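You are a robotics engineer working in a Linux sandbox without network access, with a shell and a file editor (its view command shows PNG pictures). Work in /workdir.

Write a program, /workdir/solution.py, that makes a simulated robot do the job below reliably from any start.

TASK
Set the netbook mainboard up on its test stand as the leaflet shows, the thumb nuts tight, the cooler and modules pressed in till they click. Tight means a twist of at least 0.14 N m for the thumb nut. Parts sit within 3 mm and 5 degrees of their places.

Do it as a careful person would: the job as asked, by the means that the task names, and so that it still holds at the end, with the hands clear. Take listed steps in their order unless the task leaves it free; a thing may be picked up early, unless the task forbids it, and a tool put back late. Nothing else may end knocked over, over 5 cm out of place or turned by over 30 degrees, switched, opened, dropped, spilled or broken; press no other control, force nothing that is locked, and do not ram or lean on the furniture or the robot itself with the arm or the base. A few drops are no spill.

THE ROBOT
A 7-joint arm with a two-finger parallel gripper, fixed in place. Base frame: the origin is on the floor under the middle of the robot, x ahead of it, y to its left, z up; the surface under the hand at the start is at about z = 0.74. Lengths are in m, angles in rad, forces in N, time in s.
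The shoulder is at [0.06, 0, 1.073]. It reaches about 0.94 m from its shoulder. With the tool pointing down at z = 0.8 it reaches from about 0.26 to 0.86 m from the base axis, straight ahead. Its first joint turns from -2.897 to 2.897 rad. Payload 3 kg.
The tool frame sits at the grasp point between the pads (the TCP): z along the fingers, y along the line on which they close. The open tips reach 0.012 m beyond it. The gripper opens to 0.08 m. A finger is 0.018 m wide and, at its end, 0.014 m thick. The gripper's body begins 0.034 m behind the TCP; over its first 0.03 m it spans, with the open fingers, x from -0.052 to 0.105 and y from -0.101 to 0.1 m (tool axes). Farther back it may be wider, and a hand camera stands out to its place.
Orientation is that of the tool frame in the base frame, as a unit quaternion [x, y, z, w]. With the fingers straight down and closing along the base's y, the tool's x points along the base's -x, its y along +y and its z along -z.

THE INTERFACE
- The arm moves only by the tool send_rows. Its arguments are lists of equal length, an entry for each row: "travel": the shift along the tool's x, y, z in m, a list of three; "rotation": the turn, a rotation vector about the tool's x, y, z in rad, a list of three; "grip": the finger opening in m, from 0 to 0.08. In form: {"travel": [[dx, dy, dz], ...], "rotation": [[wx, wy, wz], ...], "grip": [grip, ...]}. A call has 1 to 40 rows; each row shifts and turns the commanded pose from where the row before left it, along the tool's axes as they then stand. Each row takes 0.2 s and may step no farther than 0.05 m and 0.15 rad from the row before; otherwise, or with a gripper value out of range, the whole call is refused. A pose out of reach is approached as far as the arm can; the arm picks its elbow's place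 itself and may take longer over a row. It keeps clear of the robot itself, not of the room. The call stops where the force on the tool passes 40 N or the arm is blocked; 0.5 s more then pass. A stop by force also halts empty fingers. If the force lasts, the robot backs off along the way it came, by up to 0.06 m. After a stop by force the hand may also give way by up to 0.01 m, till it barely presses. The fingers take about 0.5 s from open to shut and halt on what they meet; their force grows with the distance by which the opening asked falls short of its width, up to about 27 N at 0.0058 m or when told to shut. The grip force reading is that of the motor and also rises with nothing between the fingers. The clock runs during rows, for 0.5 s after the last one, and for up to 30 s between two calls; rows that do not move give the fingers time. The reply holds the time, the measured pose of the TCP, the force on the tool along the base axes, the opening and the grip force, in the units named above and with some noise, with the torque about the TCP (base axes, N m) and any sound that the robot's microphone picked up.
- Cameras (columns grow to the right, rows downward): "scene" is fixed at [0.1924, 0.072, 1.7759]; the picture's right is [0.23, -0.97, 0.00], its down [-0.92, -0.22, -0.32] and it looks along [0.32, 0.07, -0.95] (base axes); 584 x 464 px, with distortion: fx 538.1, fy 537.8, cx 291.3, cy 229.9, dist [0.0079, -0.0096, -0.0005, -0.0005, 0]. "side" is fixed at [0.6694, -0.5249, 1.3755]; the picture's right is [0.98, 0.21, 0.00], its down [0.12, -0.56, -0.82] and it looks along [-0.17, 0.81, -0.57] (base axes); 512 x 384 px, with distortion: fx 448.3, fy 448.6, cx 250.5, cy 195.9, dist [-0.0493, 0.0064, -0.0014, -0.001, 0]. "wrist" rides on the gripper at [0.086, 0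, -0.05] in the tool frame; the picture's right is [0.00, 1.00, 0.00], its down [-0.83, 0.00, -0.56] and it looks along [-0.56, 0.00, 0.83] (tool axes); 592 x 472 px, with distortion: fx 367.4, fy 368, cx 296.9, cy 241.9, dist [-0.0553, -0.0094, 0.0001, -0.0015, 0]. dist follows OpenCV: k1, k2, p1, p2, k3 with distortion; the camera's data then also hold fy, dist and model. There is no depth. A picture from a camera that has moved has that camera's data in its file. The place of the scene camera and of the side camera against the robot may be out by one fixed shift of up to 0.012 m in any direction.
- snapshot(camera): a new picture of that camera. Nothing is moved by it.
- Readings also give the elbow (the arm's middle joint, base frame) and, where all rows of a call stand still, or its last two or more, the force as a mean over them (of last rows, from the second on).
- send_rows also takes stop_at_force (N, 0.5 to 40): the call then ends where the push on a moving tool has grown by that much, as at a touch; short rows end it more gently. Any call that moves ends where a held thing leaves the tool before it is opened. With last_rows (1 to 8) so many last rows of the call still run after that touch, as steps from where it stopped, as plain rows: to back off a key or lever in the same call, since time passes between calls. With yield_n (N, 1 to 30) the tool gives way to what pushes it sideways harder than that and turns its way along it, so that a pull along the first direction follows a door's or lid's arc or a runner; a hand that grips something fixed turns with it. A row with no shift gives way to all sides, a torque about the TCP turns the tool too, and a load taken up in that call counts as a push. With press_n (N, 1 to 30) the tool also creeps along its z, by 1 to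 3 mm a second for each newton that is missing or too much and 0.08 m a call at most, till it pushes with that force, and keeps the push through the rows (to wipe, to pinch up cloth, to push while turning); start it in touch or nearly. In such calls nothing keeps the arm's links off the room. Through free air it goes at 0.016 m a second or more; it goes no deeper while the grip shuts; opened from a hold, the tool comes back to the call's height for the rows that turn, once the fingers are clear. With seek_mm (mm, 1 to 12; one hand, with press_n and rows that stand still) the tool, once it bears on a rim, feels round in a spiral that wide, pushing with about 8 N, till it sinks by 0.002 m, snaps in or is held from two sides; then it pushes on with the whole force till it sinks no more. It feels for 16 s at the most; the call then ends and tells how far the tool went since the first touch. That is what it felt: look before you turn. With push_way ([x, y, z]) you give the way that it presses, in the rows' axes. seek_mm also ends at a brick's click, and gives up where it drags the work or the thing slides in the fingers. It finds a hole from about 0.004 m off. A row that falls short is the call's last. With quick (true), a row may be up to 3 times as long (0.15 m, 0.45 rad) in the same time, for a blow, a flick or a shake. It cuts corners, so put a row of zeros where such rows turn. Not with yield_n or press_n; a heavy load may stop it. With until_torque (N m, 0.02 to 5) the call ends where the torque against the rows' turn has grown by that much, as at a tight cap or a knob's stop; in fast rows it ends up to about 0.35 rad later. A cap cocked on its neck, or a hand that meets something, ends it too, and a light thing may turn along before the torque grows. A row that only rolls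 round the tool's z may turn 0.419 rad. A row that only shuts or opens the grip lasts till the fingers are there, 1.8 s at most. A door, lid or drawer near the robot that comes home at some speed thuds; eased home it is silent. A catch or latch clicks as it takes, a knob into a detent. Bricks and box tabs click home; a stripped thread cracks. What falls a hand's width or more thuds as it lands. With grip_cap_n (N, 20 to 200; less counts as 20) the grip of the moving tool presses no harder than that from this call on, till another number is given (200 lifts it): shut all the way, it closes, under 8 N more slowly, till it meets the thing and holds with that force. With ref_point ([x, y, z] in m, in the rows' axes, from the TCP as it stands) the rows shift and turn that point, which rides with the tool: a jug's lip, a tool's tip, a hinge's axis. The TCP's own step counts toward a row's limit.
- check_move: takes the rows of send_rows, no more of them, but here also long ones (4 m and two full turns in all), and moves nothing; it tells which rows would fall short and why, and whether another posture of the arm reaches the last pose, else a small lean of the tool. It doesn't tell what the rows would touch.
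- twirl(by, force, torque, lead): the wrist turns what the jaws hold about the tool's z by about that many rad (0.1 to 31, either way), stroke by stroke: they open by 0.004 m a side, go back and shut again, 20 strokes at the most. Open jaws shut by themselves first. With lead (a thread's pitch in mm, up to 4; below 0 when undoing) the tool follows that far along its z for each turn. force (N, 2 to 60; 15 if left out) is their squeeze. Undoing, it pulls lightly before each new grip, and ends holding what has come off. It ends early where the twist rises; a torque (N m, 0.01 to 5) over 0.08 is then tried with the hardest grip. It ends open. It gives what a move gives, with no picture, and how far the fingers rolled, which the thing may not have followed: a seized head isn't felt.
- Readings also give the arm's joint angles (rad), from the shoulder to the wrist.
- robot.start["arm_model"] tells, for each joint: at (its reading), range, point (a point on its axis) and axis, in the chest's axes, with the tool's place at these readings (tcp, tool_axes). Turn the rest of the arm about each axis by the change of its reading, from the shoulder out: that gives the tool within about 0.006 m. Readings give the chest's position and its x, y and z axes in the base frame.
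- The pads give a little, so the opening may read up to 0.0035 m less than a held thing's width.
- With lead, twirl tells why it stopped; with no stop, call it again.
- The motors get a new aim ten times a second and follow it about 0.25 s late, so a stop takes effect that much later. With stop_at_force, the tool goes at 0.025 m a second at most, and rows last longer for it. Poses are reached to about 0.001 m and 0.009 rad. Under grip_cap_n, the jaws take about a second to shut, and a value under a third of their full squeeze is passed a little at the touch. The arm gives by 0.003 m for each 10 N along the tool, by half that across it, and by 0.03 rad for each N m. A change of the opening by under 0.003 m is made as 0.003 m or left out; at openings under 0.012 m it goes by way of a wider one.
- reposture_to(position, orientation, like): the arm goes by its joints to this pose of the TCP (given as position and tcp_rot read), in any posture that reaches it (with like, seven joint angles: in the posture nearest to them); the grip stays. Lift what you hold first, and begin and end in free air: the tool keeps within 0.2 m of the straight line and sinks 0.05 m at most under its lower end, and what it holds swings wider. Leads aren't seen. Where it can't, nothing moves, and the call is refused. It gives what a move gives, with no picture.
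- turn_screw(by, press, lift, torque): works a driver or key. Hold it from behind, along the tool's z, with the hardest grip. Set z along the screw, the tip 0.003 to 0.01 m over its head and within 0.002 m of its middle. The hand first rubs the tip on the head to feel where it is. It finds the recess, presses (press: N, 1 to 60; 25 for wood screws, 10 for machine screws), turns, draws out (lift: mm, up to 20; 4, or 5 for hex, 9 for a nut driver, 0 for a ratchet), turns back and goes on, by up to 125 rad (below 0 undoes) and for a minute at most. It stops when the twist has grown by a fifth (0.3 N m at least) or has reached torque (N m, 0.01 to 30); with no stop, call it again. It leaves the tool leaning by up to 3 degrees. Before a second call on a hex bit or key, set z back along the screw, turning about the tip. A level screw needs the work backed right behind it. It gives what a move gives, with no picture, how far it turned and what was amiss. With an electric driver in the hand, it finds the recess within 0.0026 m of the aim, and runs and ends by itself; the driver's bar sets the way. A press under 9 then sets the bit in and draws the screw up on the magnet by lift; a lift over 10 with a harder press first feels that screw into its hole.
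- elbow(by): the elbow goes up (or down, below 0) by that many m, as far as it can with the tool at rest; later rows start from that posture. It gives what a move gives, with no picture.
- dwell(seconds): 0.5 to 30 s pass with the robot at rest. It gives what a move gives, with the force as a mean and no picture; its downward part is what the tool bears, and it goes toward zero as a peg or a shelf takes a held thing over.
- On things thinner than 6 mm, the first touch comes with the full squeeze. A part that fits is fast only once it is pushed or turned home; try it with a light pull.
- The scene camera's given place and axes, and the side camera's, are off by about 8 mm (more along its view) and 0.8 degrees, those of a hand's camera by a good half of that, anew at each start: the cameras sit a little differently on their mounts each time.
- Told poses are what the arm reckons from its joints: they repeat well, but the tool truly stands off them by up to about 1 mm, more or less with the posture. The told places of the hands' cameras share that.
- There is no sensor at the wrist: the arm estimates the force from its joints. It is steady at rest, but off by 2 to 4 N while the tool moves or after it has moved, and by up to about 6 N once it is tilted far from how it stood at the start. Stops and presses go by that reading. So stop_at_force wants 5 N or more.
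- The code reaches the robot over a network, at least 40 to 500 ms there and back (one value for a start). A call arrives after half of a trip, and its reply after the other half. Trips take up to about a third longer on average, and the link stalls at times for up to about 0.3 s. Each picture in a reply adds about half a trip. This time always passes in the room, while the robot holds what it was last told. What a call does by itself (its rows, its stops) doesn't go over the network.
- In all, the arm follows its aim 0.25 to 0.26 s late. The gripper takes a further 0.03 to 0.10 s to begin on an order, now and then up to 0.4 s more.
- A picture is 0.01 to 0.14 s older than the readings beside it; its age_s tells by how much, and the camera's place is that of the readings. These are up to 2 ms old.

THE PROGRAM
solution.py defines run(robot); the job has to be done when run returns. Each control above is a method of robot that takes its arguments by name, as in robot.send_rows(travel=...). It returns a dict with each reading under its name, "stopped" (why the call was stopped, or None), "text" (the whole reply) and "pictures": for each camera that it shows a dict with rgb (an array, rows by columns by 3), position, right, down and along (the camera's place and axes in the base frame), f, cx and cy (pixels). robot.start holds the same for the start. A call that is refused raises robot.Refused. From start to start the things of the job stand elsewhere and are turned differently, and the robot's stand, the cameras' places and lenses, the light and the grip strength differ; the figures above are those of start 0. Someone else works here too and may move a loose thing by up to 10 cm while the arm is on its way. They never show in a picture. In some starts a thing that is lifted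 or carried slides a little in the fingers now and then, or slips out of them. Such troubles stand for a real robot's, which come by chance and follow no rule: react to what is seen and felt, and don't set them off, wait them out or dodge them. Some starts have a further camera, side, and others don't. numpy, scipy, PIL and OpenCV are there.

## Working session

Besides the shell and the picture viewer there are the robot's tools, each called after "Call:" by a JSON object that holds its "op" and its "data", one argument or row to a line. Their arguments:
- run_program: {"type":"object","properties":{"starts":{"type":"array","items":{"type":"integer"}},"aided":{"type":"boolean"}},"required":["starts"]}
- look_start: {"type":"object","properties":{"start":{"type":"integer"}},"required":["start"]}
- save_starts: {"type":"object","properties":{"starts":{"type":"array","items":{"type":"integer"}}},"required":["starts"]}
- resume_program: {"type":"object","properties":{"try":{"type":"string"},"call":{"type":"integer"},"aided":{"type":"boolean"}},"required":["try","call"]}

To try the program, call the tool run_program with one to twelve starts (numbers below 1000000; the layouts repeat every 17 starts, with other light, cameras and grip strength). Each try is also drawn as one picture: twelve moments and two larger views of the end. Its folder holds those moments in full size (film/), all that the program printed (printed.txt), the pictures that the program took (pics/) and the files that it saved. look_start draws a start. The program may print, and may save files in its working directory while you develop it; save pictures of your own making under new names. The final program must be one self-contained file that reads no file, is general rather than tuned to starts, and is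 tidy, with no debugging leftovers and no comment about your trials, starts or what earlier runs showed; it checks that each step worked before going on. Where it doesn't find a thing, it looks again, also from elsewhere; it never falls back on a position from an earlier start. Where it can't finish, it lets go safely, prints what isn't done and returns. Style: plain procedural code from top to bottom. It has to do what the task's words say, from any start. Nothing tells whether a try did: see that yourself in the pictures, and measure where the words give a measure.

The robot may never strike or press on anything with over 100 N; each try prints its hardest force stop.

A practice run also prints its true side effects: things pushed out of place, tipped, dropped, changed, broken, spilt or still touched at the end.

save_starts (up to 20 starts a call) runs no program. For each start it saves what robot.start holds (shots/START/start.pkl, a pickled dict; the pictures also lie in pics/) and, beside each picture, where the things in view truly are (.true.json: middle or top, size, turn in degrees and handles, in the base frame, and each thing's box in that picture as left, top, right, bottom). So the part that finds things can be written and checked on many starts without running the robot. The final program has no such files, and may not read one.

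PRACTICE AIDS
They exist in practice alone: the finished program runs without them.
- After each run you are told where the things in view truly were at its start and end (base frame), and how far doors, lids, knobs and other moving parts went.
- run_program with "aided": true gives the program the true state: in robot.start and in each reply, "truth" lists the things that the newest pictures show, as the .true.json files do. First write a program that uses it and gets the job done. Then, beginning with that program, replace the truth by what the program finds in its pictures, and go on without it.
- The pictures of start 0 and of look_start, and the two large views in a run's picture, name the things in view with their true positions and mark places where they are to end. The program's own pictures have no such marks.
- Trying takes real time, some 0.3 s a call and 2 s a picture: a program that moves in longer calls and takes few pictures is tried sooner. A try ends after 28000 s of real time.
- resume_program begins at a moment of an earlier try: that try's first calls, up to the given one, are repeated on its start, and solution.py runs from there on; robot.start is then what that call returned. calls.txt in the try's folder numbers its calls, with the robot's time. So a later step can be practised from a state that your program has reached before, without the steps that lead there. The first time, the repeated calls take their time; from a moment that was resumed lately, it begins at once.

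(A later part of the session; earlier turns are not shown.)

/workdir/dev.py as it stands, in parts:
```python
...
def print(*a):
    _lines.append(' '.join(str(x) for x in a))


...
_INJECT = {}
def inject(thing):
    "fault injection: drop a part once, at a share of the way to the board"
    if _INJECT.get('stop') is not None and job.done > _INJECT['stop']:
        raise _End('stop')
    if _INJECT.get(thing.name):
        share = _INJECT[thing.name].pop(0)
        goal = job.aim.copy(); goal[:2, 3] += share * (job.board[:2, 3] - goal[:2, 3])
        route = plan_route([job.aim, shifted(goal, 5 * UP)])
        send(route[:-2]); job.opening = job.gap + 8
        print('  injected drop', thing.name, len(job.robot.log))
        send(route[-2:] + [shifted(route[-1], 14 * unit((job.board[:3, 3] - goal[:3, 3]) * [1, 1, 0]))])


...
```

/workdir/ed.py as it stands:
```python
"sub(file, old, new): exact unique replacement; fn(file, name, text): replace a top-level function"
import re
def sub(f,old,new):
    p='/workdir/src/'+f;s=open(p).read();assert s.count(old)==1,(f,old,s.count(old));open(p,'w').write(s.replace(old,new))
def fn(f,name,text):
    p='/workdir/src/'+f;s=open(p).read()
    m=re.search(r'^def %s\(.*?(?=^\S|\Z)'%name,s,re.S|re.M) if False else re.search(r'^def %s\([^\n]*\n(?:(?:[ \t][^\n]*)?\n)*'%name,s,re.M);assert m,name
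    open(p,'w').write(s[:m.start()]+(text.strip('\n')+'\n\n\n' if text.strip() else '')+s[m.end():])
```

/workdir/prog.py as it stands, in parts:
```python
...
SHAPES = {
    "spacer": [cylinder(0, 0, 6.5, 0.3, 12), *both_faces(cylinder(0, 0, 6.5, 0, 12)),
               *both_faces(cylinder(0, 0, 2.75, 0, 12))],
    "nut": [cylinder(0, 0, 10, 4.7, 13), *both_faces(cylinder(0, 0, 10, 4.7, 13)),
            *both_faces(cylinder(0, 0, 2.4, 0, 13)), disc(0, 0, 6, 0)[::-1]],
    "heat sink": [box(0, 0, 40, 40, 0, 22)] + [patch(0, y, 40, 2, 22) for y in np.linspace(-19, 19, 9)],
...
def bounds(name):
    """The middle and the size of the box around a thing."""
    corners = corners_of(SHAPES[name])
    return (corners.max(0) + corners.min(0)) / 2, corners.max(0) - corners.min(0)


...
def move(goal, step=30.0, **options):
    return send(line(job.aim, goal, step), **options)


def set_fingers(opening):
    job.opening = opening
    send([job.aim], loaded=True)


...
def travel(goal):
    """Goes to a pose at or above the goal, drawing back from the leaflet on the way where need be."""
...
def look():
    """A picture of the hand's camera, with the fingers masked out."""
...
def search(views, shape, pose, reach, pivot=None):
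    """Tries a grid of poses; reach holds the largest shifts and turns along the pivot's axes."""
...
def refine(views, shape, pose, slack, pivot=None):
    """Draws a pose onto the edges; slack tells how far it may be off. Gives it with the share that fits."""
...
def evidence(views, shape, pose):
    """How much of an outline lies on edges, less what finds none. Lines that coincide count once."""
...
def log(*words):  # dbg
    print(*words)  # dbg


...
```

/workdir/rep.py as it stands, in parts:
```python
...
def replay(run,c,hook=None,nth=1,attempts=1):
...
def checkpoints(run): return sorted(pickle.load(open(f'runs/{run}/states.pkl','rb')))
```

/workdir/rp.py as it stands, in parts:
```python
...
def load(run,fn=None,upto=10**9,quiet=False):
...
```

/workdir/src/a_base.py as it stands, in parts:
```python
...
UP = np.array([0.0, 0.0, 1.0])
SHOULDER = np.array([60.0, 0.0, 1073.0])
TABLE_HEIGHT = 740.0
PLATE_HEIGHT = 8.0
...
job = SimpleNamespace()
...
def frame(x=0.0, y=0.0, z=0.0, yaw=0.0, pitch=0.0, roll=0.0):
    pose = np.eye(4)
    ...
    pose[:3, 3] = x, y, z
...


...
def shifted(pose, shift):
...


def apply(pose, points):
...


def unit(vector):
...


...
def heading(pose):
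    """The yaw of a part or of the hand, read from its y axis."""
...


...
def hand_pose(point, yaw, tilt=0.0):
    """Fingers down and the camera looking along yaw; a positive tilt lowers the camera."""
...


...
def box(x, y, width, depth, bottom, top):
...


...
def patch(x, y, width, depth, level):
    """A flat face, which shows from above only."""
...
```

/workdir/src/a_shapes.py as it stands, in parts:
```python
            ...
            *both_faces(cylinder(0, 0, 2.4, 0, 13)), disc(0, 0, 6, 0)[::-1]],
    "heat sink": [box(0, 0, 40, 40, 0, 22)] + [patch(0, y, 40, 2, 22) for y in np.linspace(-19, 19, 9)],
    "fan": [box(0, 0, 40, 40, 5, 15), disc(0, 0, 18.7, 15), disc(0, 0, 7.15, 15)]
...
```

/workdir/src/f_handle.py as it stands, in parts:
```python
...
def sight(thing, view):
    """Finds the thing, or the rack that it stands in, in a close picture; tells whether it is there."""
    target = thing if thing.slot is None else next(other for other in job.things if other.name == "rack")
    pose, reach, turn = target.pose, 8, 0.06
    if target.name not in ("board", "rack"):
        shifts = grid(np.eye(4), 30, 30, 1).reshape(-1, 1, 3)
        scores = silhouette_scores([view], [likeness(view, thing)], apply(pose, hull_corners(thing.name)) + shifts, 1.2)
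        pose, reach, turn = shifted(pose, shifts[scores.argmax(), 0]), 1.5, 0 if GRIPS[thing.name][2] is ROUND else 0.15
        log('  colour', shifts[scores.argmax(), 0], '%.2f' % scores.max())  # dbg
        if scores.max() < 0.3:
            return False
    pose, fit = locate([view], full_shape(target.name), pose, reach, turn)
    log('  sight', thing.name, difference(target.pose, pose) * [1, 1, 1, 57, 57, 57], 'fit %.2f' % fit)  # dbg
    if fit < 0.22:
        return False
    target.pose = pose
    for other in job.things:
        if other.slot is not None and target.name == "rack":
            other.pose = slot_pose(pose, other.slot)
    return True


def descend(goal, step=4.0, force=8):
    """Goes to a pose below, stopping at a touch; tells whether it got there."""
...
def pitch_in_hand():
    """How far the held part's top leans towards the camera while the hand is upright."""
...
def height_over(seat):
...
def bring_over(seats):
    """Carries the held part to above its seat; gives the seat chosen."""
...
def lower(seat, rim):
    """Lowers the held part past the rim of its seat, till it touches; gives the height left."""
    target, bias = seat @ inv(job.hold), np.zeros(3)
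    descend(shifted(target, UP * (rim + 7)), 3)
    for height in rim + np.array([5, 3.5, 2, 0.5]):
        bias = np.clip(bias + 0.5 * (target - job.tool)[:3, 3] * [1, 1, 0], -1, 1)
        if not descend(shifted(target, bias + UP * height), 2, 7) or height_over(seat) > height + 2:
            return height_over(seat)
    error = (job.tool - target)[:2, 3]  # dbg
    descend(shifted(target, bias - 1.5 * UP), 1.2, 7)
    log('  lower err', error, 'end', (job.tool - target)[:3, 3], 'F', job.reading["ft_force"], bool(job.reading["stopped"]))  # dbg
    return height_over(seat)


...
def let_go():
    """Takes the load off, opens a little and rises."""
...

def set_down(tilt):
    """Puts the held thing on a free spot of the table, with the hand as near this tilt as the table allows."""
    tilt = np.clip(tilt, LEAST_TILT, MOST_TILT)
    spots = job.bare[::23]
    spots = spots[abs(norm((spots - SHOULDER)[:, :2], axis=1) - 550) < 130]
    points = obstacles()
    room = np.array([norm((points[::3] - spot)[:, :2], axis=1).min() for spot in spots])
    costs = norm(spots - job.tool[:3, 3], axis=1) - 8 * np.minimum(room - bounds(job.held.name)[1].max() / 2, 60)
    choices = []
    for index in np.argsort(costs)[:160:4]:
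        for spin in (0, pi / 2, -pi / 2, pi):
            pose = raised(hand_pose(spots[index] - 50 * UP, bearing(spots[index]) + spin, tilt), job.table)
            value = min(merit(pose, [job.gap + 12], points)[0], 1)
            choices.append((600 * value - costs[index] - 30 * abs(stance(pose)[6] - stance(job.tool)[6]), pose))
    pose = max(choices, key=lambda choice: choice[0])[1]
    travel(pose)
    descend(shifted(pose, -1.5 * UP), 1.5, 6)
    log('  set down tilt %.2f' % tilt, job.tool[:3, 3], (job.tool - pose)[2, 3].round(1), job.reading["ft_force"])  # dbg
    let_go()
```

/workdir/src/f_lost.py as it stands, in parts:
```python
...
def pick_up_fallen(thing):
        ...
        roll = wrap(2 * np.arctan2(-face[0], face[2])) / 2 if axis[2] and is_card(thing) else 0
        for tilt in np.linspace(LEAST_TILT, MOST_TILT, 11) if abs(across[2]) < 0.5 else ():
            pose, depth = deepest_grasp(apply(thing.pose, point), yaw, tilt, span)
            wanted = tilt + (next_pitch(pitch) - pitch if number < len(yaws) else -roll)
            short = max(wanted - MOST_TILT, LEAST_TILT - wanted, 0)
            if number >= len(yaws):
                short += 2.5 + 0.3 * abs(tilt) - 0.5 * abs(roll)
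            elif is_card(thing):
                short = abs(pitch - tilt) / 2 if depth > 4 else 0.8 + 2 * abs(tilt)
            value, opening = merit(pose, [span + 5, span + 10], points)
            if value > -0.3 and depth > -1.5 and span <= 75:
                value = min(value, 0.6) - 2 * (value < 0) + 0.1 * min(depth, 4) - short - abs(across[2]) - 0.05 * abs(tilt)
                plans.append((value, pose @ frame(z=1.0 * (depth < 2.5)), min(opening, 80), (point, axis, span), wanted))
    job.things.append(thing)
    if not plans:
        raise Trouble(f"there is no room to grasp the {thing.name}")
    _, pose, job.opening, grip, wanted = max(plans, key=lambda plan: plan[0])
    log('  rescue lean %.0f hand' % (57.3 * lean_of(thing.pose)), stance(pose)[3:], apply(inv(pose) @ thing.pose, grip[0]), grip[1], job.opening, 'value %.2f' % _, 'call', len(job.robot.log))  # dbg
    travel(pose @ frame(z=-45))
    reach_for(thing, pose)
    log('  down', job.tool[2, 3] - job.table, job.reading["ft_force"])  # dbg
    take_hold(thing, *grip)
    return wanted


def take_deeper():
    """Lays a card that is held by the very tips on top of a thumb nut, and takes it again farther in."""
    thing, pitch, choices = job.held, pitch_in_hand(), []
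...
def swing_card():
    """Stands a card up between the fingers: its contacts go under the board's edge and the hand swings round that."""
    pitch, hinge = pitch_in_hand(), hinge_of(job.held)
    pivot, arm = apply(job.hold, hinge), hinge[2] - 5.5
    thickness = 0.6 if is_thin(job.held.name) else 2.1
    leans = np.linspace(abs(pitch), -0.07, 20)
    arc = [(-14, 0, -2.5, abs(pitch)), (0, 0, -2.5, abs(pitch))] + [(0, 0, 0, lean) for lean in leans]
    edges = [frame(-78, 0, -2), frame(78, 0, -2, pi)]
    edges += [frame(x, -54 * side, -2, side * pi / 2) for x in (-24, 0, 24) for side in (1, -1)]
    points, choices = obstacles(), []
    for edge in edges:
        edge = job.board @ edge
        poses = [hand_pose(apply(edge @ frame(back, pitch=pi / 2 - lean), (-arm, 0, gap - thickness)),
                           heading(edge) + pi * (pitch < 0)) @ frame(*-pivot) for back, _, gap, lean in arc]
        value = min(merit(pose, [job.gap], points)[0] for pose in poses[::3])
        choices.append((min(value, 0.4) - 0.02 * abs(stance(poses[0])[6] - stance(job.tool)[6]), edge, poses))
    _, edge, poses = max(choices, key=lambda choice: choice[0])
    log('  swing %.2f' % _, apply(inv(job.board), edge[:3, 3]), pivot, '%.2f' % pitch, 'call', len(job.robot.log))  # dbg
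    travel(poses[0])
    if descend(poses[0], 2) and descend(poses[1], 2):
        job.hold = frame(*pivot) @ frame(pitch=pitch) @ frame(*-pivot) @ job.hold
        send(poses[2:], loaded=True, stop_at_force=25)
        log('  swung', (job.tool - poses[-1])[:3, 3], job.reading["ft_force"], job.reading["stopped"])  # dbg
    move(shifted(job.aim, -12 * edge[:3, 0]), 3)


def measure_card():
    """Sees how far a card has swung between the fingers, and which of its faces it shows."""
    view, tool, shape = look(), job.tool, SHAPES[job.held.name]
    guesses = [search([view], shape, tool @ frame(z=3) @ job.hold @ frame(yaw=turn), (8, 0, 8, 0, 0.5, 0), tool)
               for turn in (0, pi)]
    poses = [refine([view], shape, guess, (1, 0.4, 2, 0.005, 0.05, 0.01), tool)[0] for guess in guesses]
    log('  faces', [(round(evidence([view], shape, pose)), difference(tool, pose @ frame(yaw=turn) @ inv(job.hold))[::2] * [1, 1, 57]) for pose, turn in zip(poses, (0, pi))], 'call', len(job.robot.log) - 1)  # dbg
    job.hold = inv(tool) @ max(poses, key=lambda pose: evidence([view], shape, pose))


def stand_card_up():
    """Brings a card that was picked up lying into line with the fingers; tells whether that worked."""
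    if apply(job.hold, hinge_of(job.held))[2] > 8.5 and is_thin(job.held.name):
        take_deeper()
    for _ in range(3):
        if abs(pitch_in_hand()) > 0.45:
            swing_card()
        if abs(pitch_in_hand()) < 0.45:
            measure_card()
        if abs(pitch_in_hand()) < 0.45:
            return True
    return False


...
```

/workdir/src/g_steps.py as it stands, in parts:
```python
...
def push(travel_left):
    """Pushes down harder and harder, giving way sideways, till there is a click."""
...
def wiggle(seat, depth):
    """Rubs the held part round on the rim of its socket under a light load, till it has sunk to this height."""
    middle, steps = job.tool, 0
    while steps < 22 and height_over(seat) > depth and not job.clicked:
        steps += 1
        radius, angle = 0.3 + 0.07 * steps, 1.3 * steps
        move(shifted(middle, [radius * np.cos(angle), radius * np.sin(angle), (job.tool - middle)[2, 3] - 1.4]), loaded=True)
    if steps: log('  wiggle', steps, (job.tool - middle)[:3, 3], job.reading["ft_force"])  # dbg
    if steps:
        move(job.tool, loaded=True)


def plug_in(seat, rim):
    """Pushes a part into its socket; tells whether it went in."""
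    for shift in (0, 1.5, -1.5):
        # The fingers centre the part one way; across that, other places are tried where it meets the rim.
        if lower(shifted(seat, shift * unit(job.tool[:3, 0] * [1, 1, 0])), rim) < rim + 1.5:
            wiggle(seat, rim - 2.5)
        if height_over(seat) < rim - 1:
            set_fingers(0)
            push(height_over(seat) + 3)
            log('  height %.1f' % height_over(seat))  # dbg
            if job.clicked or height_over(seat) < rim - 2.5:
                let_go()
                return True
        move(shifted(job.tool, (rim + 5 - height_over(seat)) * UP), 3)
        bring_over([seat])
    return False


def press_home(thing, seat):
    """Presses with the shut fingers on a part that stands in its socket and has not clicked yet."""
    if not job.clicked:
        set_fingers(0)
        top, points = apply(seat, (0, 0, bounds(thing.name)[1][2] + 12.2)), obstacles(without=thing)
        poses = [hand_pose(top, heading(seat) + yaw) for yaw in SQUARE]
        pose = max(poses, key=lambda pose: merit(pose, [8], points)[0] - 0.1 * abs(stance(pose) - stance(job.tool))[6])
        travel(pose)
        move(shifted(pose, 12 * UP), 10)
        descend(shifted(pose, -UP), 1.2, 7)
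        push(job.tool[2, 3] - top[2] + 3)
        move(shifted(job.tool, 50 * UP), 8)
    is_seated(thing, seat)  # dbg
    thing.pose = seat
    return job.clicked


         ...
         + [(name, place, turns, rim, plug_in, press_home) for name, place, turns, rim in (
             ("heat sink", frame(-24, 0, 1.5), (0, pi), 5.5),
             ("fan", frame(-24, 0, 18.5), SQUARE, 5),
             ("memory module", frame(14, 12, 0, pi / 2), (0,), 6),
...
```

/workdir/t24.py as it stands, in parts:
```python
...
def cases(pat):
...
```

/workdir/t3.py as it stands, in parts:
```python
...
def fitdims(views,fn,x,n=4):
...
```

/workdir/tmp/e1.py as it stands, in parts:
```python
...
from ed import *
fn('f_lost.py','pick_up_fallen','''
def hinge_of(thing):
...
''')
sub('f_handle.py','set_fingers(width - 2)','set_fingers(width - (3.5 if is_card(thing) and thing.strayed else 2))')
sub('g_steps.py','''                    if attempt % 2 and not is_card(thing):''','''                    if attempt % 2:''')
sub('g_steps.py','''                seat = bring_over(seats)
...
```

```bash
cd /workdir && V=1 timeout 560 python3 t26.py heat | cut -c1-150; cat > t33.py <<'E'
from t26 import *
np.set_printoptions(precision=2,suppress=True)
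C=[c for c in cases('heat')]
mk=lambda d:[box(0,0,d[0],d[1],0,d[2])]+[patch(0,y,d[0],d[3],d[2]) for y in np.linspace(-d[4],d[4],9)]
d0=[40,40,22,2,19];n=5
views=[v for c in C for v in c.views]
def fn_(x):
    ps=[]
    for i,c in enumerate(C):
        p=x[n+5*i:n+5+5*i]
        pose=c.taken@frame(p[0],p[1],p[3]*.2,p[2]/50)
        h=c.hold@frame(p[0],p[1],p[3]*.2);h[1,3]=c.hold[1,3]+p[4]
        ps+=[pose,pose,c.views[2].tool@h]
    return mk(x[:n]),ps
x=fitdims(views,fn_,np.r_[d0,np.zeros(5*len(C))],2);pr(x[:n],x[n:].reshape(-1,5).mean(0),x[n:].reshape(-1,5).std(0))
E
timeout 500 python3 t33.py
```

```text
52_0598_heat  [-0.8  0.  -0.5] [-2.2 -0.2  0.2] pitch 1 near [-1.1 -0.2  0.7 -0.1 -0.8 -0.2] 1216 far [-1.2  0.7 -0.8] 1219  call 0
53_0794_heat  [-0.8  0.  -0.2] [-1.9  0.3  0.3] pitch 1 near [-0.8  0.2  0.5 -0.2 -0.9 -0.4] 1207 far [-0.8  0.5 -0.9] 1207  call 0
54_0564_heat  [-0.8 -0.  -0.2] [-2.9  0.1  0.1] pitch 1 near [-1.9  0.1  0.3 -0.2 -0.6 -0.1] 1048 far [-1.7  0.2 -0.5] 1044  call 0
63_0625_heat  [-1.4  0.6  0.1] [-2.3  0.4  0.4] pitch 1 near [-0.6 -0.2  0.3 -0.1 -0.8 -0.3] 1274 far [-0.6  0.3 -0.9] 1274  call 0
68_0583_heat  [-0.7  0.8  0.9] [-1.9  1.   0.9] pitch -5 near [-0.8  0.3 -0.   0.1 -0.7 -0.1] 1236 far [-0.8 -0.  -0.7] 1238  call 0
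69_0725_heat  [ 1.1  0.3 -0.2] [ 0.6 -0.3  0.9] pitch 0 near [-0.4 -0.7  1.1 -0.2 -0.3 -0.5] 1160 far [-1.4  1.8 -0.7] 1166  call 0
70_0647_heat  [-50.1 150.5  31.6] [-51.4 150.5  32.2] pitch 1 near [-1.2  0.   0.6 -0.1 -0.5  0.1] 1024 far [-1.9  1.  -0.8] 1027  call 0
72_0582_heat  [-0.6 -0.1 -0.9] [-0.   0.  -1.2] pitch -1 near [ 0.   0.2 -0.3  0.1  1.4 -0.2] 689 far [ 0.  -0.2  1.1] 689  call 0
74_0735_heat  [-1.  -0.4 -1. ] [ 0.  -0.2 -1. ] pitch -2 near [ 0.3  0.2  0.  -0.1  1.9 -0.3] 628 far [0.3 0.  2. ] 629  call 0
76_0556_heat  [ 0.9 -0.   0.9] [-0.6  0.2  1.3] pitch 1 near [-1.2  0.1  0.4 -0.2 -0.7 -0.2] 1251 far [-1.2  0.4 -0.7] 1248  call 0
77_0576_heat  [ 0.   0.4 -1.1] [ 1.   0.1 -1.1] pitch -2 near [ 0.3 -0.3  0.   0.1  1.8  0.5] 712 far [0.2 0.1 2. ] 709  call 0
79_0624_heat  [-2.7  0.9  1.6] [-4.1  1.   2.1] pitch 1 near [-1.2  0.   0.5 -0.1 -0.7 -0.2] 1273 far [-1.3  0.6 -0.7] 1272  call 0
82_0715_heat  [-0.4 -0.1  0. ] [ 0.4  0.3 -0.4] pitch -2 near [ 0.2  0.3 -0.4 -0.2  1.4 -0.1] 682 far [ 0.3 -0.5  1.5] 681  call 0
83_0588_heat  [-0.8  0.3  0.2] [-1.8  0.2  0.2] pitch 1 near [-0.6 -0.1  0.   0.1 -0.8 -0. ] 1244 far [-0.6  0.  -0.8] 1244  call 0
84_0560_heat  [ 0.  -0.3 -0.6] [-1.6 -0.2 -0.8] pitch 0 near [-1.3  0.1 -0.2  0.  -0.7  0.2] 1260 far [-1.3 -0.2 -0.8] 1258  call 0
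heat 15 median [-0.8  0.  -0.2 -1.8  0.2  0.2] mad [0.6 0.4 0.7 1.8 0.3 1.1]
[40.05 39.95 21.39  1.75 19.2 ] [ 0.07 -0.06  0.01  2.54  0.01] [0.12 0.08 0.03 0.64 0.31]
```

```bash
cd /workdir && python3 - <<'E'
from ed import *
sub('a_shapes.py','[box(0, 0, 40, 40, 0, 22)] + [patch(0, y, 40, 2, 22) for y in np.linspace(-19, 19, 9)]','[box(0, 0, 40, 40, 0.4, 22)] + [patch(0, y, 40, 1.7, 22) for y in np.linspace(-19.2, 19.2, 9)]')
E
./build; V=1 timeout 560 python3 t26.py heat | cut -c1-150
```

```text
52_0598_heat  [-0.8  0.  -0.5] [-1.2 -0.  -0.2] pitch 0 near [-0.3 -0.   0.3  0.  -0.2  0. ] 1249 far [-0.4  0.3 -0.2] 1251  call 0
53_0794_heat  [-0.8  0.  -0.2] [-0.9  0.6 -0.1] pitch -0 near [-0.   0.5  0.1 -0.1 -0.2 -0.1] 1246 far [-0.   0.1 -0.2] 1246  call 0
54_0564_heat  [-0.8 -0.  -0.2] [-2.   0.2 -0.3] pitch 0 near [-1.3  0.2 -0.1 -0.1  0.1  0.1] 1061 far [-1.3 -0.1  0.2] 1061  call 0
63_0625_heat  [-1.4  0.6  0.1] [-1.2  0.1 -0. ] pitch 0 near [ 0.2 -0.5 -0.1 -0.1 -0.2 -0.3] 1296 far [ 0.2 -0.1 -0.1] 1296  call 0
68_0583_heat  [-0.7  0.8  0.9] [-0.7  0.9  0.4] pitch -6 near [ 0.1  0.  -0.6 -0.2 -0.1 -0.6] 1228 far [ 0.2 -0.6 -0.1] 1225  call 0
69_0725_heat  [ 1.1  0.3 -0.2] [ 0.6 -0.3  1. ] pitch 0 near [-0.5 -0.7  1.2 -0.1  0.  -0.3] 1195 far [-0.6  1.3 -0. ] 1196  call 0
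70_0647_heat  [-50.1 150.5  31.6] [-51.  150.5  32.1] pitch 0 near [-0.9  0.   0.5 -0.1  0.   0.2] 1012 far [-1.   0.6  0. ] 1013  call 0
72_0582_heat  [-0.6 -0.1 -0.9] [-0.4 -0.  -0.8] pitch -0 near [ 0.1  0.2  0.1  0.3  0.4 -0. ] 742 far [0.1 0.1 0.4] 743  call 0
74_0735_heat  [-1.  -0.4 -1. ] [-0.4 -0.2 -0.5] pitch -1 near [ 0.4  0.2  0.5 -0.   0.7 -0.1] 691 far [0.3 0.5 0.8] 692  call 0
76_0556_heat  [ 0.9 -0.   0.9] [-0.1  0.2  1.1] pitch 0 near [-0.9  0.2  0.2 -0.2 -0.2 -0.3] 1295 far [-0.9  0.2 -0.2] 1295  call 0
77_0576_heat  [ 0.   0.4 -1.1] [ 0.6  0.1 -0.6] pitch -0 near [ 0.3 -0.2  0.5  0.2  0.7  0.5] 765 far [0.3 0.5 0.4] 767  call 0
79_0624_heat  [-2.7  0.9  1.6] [-3.2  1.2  1.7] pitch 0 near [-0.4  0.2  0.1 -0.  -0.2 -0.1] 1322 far [-0.5  0.1 -0.2] 1322  call 0
82_0715_heat  [-0.4 -0.1  0. ] [-0.1  0.3  0.1] pitch -1 near [ 0.2  0.3  0.  -0.1  0.3  0. ] 735 far [ 0.3 -0.  -0.3] 736  call 0
83_0588_heat  [-0.8  0.3  0.2] [-0.9  0.  -0.2] pitch 0 near [ 0.  -0.2 -0.4  0.1 -0.2 -0. ] 1255 far [ 0.  -0.4 -0.2] 1254  call 0
84_0560_heat  [ 0.  -0.3 -0.6] [-0.6 -0.3 -1.2] pitch -0 near [-0.6  0.  -0.6 -0.  -0.2  0. ] 1303 far [-0.5 -0.6 -0.2] 1303  call 0
heat 15 median [-0.8  0.  -0.2 -0.7  0.1 -0.1] mad [0.6 0.4 0.7 0.8 0.2 0.7]
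```

```bash
cd /workdir && python3 - <<'E'
from ed import *
fn('g_steps.py','push','''def push(floor, force):
    """Pushes down harder and harder, giving way sideways, till there is a click."""
    start = job.tool[2, 3]  # dbg
    while not job.clicked and job.reading["ft_force"][2] < force and job.tool[2, 3] > floor:
        if not move(shifted(job.aim, np.array(job.reading["ft_force"]) * [0.08, 0.08, 0] - 1.2 * UP), loaded=True):
            break
    if start != job.tool[2, 3]: log('  press %.1f' % (job.tool[2, 3] - start), job.reading["ft_force"], job.clicked)  # dbg''')
sub('g_steps.py','steps < 22','steps < 28')
fn('g_steps.py','plug_in','''def plug_in(seat, rim):
    """Pushes a part into its socket; tells whether it went in."""
    for shift in (0, 1.5, -1.5, 0):
        # The fingers centre the part one way; across that, other places are tried where it meets the rim.
        touch = lower(shifted(seat, shift * unit(job.tool[:3, 0] * [1, 1, 0])), rim)
        floor = job.tool[2, 3] - max(touch, 0) - 3.5
        if touch < rim + 1.5:
            wiggle(seat, rim - 2.5)
        if height_over(seat) < rim - 0.5:
            set_fingers(0)
            push(floor, 14)
        if job.clicked or height_over(seat) < rim - 2.5:
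            push(floor, 32)
            log('  height %.1f' % height_over(seat))  # dbg
            if job.clicked or touch > -2.5:
                let_go()
                return True
            # It went down too far and beside the socket, so it hangs nearer to the camera than it seemed to.
            sight_line = apply(inv(job.hold), (0, 0, 0)) * 0 + job.hold[:3, 3] - CAMERA
            job.hold = shifted(job.hold, touch * sight_line / sight_line[2])
        move(shifted(job.tool, (rim + 5 - height_over(seat)) * UP), 3)
        bring_over([seat])
    return False''')
sub('g_steps.py','apply(inv(job.hold), (0, 0, 0)) * 0 + ','')
sub('g_steps.py','push(job.tool[2, 3] - top[2] + 3)','push(top[2] - 3, 32)')
sub('g_steps.py','(0, pi), 5.5)','(0, pi), 6.5)')
sub('g_steps.py','SQUARE, 5)','SQUARE, 6)')
sub('a_base.py','TABLE_HEIGHT = 740.0','CAMERA = np.array([86.0, 0.0, -50.0])\nTABLE_HEIGHT = 740.0')
sub('f_handle.py','bias - 1.5 * UP), 1.2, 7)','bias - 7 * UP), 1.2, 7)')
sub('f_handle.py','''    if fit < 0.22:
        return False
    target.pose = pose''','''    if fit < 0.22:
        return thing.strayed
    target.pose = pose''')
sub('f_handle.py','''def set_down(tilt):
    """Puts the held thing on a free spot of the table, with the hand as near this tilt as the table allows."""''','''def touch_table(tilt):
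    """Lowers the held thing onto a free spot of the table, with the hand as near this tilt as the table allows."""''')
sub('f_handle.py','''    descend(shifted(pose, -1.5 * UP), 1.5, 6)''','''    descend(shifted(pose, -9 * UP), 1.2, 6)''')
sub('f_handle.py','''job.reading["ft_force"])  # dbg
    let_go()
''','''job.reading["ft_force"])  # dbg


def set_down(tilt):
    touch_table(tilt)
    let_go()
''')
sub('f_lost.py','''                short = abs(pitch - tilt) / 2 if depth > 4 else 0.8 + 2 * abs(tilt)''','''                short = 0.3 * (pitch < 0) + (abs(pitch - tilt) / 2 if depth > 4 else 0.8 + 2 * abs(tilt))''')
sub('f_lost.py','''    """Stands a card up between the fingers: its contacts go under the board's edge and the hand swings round that."""''','''    """Stands a card up between the fingers: its contacts go under the board's edge and the hand swings round that.
    Tells whether there was room for it."""''')
sub('f_lost.py','''    _, edge, poses = max(choices, key=lambda choice: choice[0])
    log('  swing %.2f' % _, apply(inv(job.board), edge[:3, 3]), pivot, '%.2f' % pitch, 'call', len(job.robot.log))  # dbg
    travel(poses[0])
    if descend(poses[0], 2) and descend(poses[1], 2):
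''','''    value, edge, poses = max(choices, key=lambda choice: choice[0])
    log('  swing %.2f' % value, apply(inv(job.board), edge[:3, 3]), pivot, '%.2f' % pitch, 'call', len(job.robot.log))  # dbg
    if value < -0.15 or abs(pitch) > 2:
        return False
    travel(poses[0])
    tucked = descend(poses[0], 2) and descend(poses[1], 2)
    if tucked:
''')
sub('f_lost.py','''    move(shifted(job.aim, -12 * edge[:3, 0]), 3)
''','''    move(shifted(job.aim, -12 * edge[:3, 0]), 3)
    return tucked
''')
fn('f_lost.py','measure_card','''def measure_card():
    """Sees how a card sits between the fingers, and which way round. It rests on the table meanwhile,
    since one picture alone leaves its distance open."""
    touch_table(-pitch_in_hand())
    view, shape, height = look(), SHAPES[job.held.name], bounds(job.held.name)[1][2]
    start = job.tool @ job.hold
    start[2, 3] = job.table
    foot = hand_pose(start[:3, 3], heading(job.tool))
    guesses = [search([view], shape, start @ turn, (12, 0, 0, 0, 0.5, 0), foot)
               for turn in (frame(), frame(yaw=pi), frame(z=height, roll=pi), frame(z=height, pitch=pi))]
    poses = [refine([view], shape, guess, (1, 0.4, 0.4, 0.02, 0.05, 0.01), foot)[0] for guess in guesses]
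    old = job.hold  # dbg
    job.hold = inv(job.tool) @ max(poses, key=lambda pose: evidence([view], shape, pose))
    log('  faces', [round(evidence([view], shape, pose)) for pose in poses], (job.hold - old)[:3, 3], 'pitch %.2f' % pitch_in_hand(), 'call', len(job.robot.log) - 1)  # dbg
    move(shifted(job.tool, 12 * UP), 3)''')
sub('f_lost.py','''        if abs(pitch_in_hand()) > 0.45:
            swing_card()
        if abs(pitch_in_hand()) < 0.45:
            measure_card()
        if''','''        if abs(pitch_in_hand()) > 0.45 and not swing_card():
            break
        measure_card()
        if''')
E
./build
python3 - <<'E'
from rep import *
for r in ('031_start76','031_start83','031_start84','031_start68'):
    S=checkpoints(r)
    import zlib
    D=pickle.load(open(f'runs/{r}/states.pkl','rb'))
    pr(r,[(c,pickle.loads(zlib.decompress(D[c]))['done']) for c in S[-10:]])
E
```

```text
031_start76 [(443, 8), (547, 9), (575, 10), (603, 11), (643, 12), (673, 13), (696, 14), (719, 15), (758, 16), (785, 17)]
031_start83 [(472, 8), (577, 9), (606, 10), (634, 11), (663, 12), (692, 13), (716, 14), (743, 15), (776, 16), (820, 17)]
031_start84 [(447, 8), (551, 9), (586, 10), (615, 11), (645, 12), (675, 13), (697, 14), (723, 15), (748, 16), (793, 17)]
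031_start68 [(468, 8), (572, 9), (604, 10), (631, 11), (661, 12), (693, 13), (716, 14), (747, 15), (767, 16), (819, 17)]
```

```bash
cd /workdir && python3 - <<'E'
s=open('dev.py').read()
s=s.replace('''    if _INJECT.get('stop') is not None''','''    if _INJECT.get('random'):
        g = np.random.default_rng(int(job.robot.start["pictures"]["wrist"]["rgb"].astype(np.int64).sum()))
        p = _INJECT.pop('random')
        for n in ("heat sink", "fan", "memory module", "drive card", "radio card", "fault display", "boot stick", "clock battery"):
            if g.random() < p:
                _INJECT[n] = [round(g.uniform(0.1, 0.7), 2)]
        globals()['ATTEMPTS'] = _INJECT.get('attempts', 12)
        print('  will drop', dict(_INJECT))
    if _INJECT.get('stop') is not None''',1)
open('dev.py','w').write(s)
E
INJ="{'random':0.3,'go on':1,'attempts':6}" ./build && grep -n "^_INJECT" solution.py; python3 - <<'E'
from rep import *
for r,c in (('031_start76',547),('031_start76',785),('031_start83',634)):
    replay(r,c);pr('\n'.join(l[:140] for l in P._lines))
E
```

```text
1748:_INJECT = {'random':0.3,'go on':1,'attempts':6}
heat sink t 1324 call 548
  colour [2. 1. 0.] 0.79
  sight heat sink [ 0.4 -2.2  0.   0.   0.  -0. ] fit 0.74
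  grasp tilt 0.0 spin 0.05 open 52 direct True q [0.251, 0.436, -0.188, 2.175, 0.157, 0.546, -0.157]
  close [-0.2 -0.4 -0.5  0.   0.   0. ] fit 0.75 0.75
  gap 39.8 18.6 [-0.4 -0.   0.3]
  hold near [-0.7  0.2  0.1 -0.2 -0.2 -0.3] 1295 far [-0.7  0.1 -0.2] 1295  call 556
  lower err [ 0.3 -0.1] end [0.7 1.1 1.7] F [0.8, 0.8, 1.5] True
  press -0.6 [-2.4, -1.5, 16.0] False
  press -2.2 [-2.6, -2.4, 17.0] True
  height -1.1
  seated [-0.1 -0.5  0.   0.   0.   0.4] fit 0.82
clock battery t 1629 call 786
  sight clock battery [0.1 0.4 0.  0.  0.  0.2] fit 0.59
  grasp tilt 0.0 spin 0.43 open 32 direct True q [0.433, 0.426, -0.073, 2.192, 0.115, 0.483, -0.511]
  close [-0.2 -0.3  0.3  0.   0.  -0.7] fit 0.48 0.44
  gap 20.2 17.8 [-0.7  0.   0.3]
  hold near [-0.5 -0.1  0.3 -0.2 -1.1  0.2] 202 far [-1.   0.5 -0.2] 204  call 794
  lower err [-0.4  0.5] end [0.1 0.3 1.1] F [-3.0, 1.0, 5.5] False
  press -1.0 [-2.8, -1.8, 12.8] True
  height 0.1
  seated [ 0.1  0.3  0.   0.   0.  -0.1] fit 0.34
memory module t 1445 call 635
  sight memory module [-0.2 -0.6  0.   0.   0.   0.1] fit 0.44
  grasp tilt 0.0 spin 0.48 open 80 direct True q [-0.202, 0.246, -0.197, 2.51, 0.223, 0.347, -0.661]
  close [-0.  -0.3 -0.2 -1.5  0.  -0.1] fit 0.47 0.41
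  gap 67.2 18.1 [-1.  -0.   0.2]
  hold near [-0.3  0.3  0.2  0.  -1.3  0.2] 544 far [-0.2  0.2 -1.3] 544  call 643
  lower err [-0.7 -0.1] end [-0.4  0.4  1.4] F [-0.9, 3.1, -0.5] True
  press -0.2 [-3.7, -0.6, 14.9] False
  press -1.0 [-0.8, -0.3, 19.3] True
  height 0.2
  seated [-0.1  0.3  0.   0.   0.   0.7] fit 0.44
```

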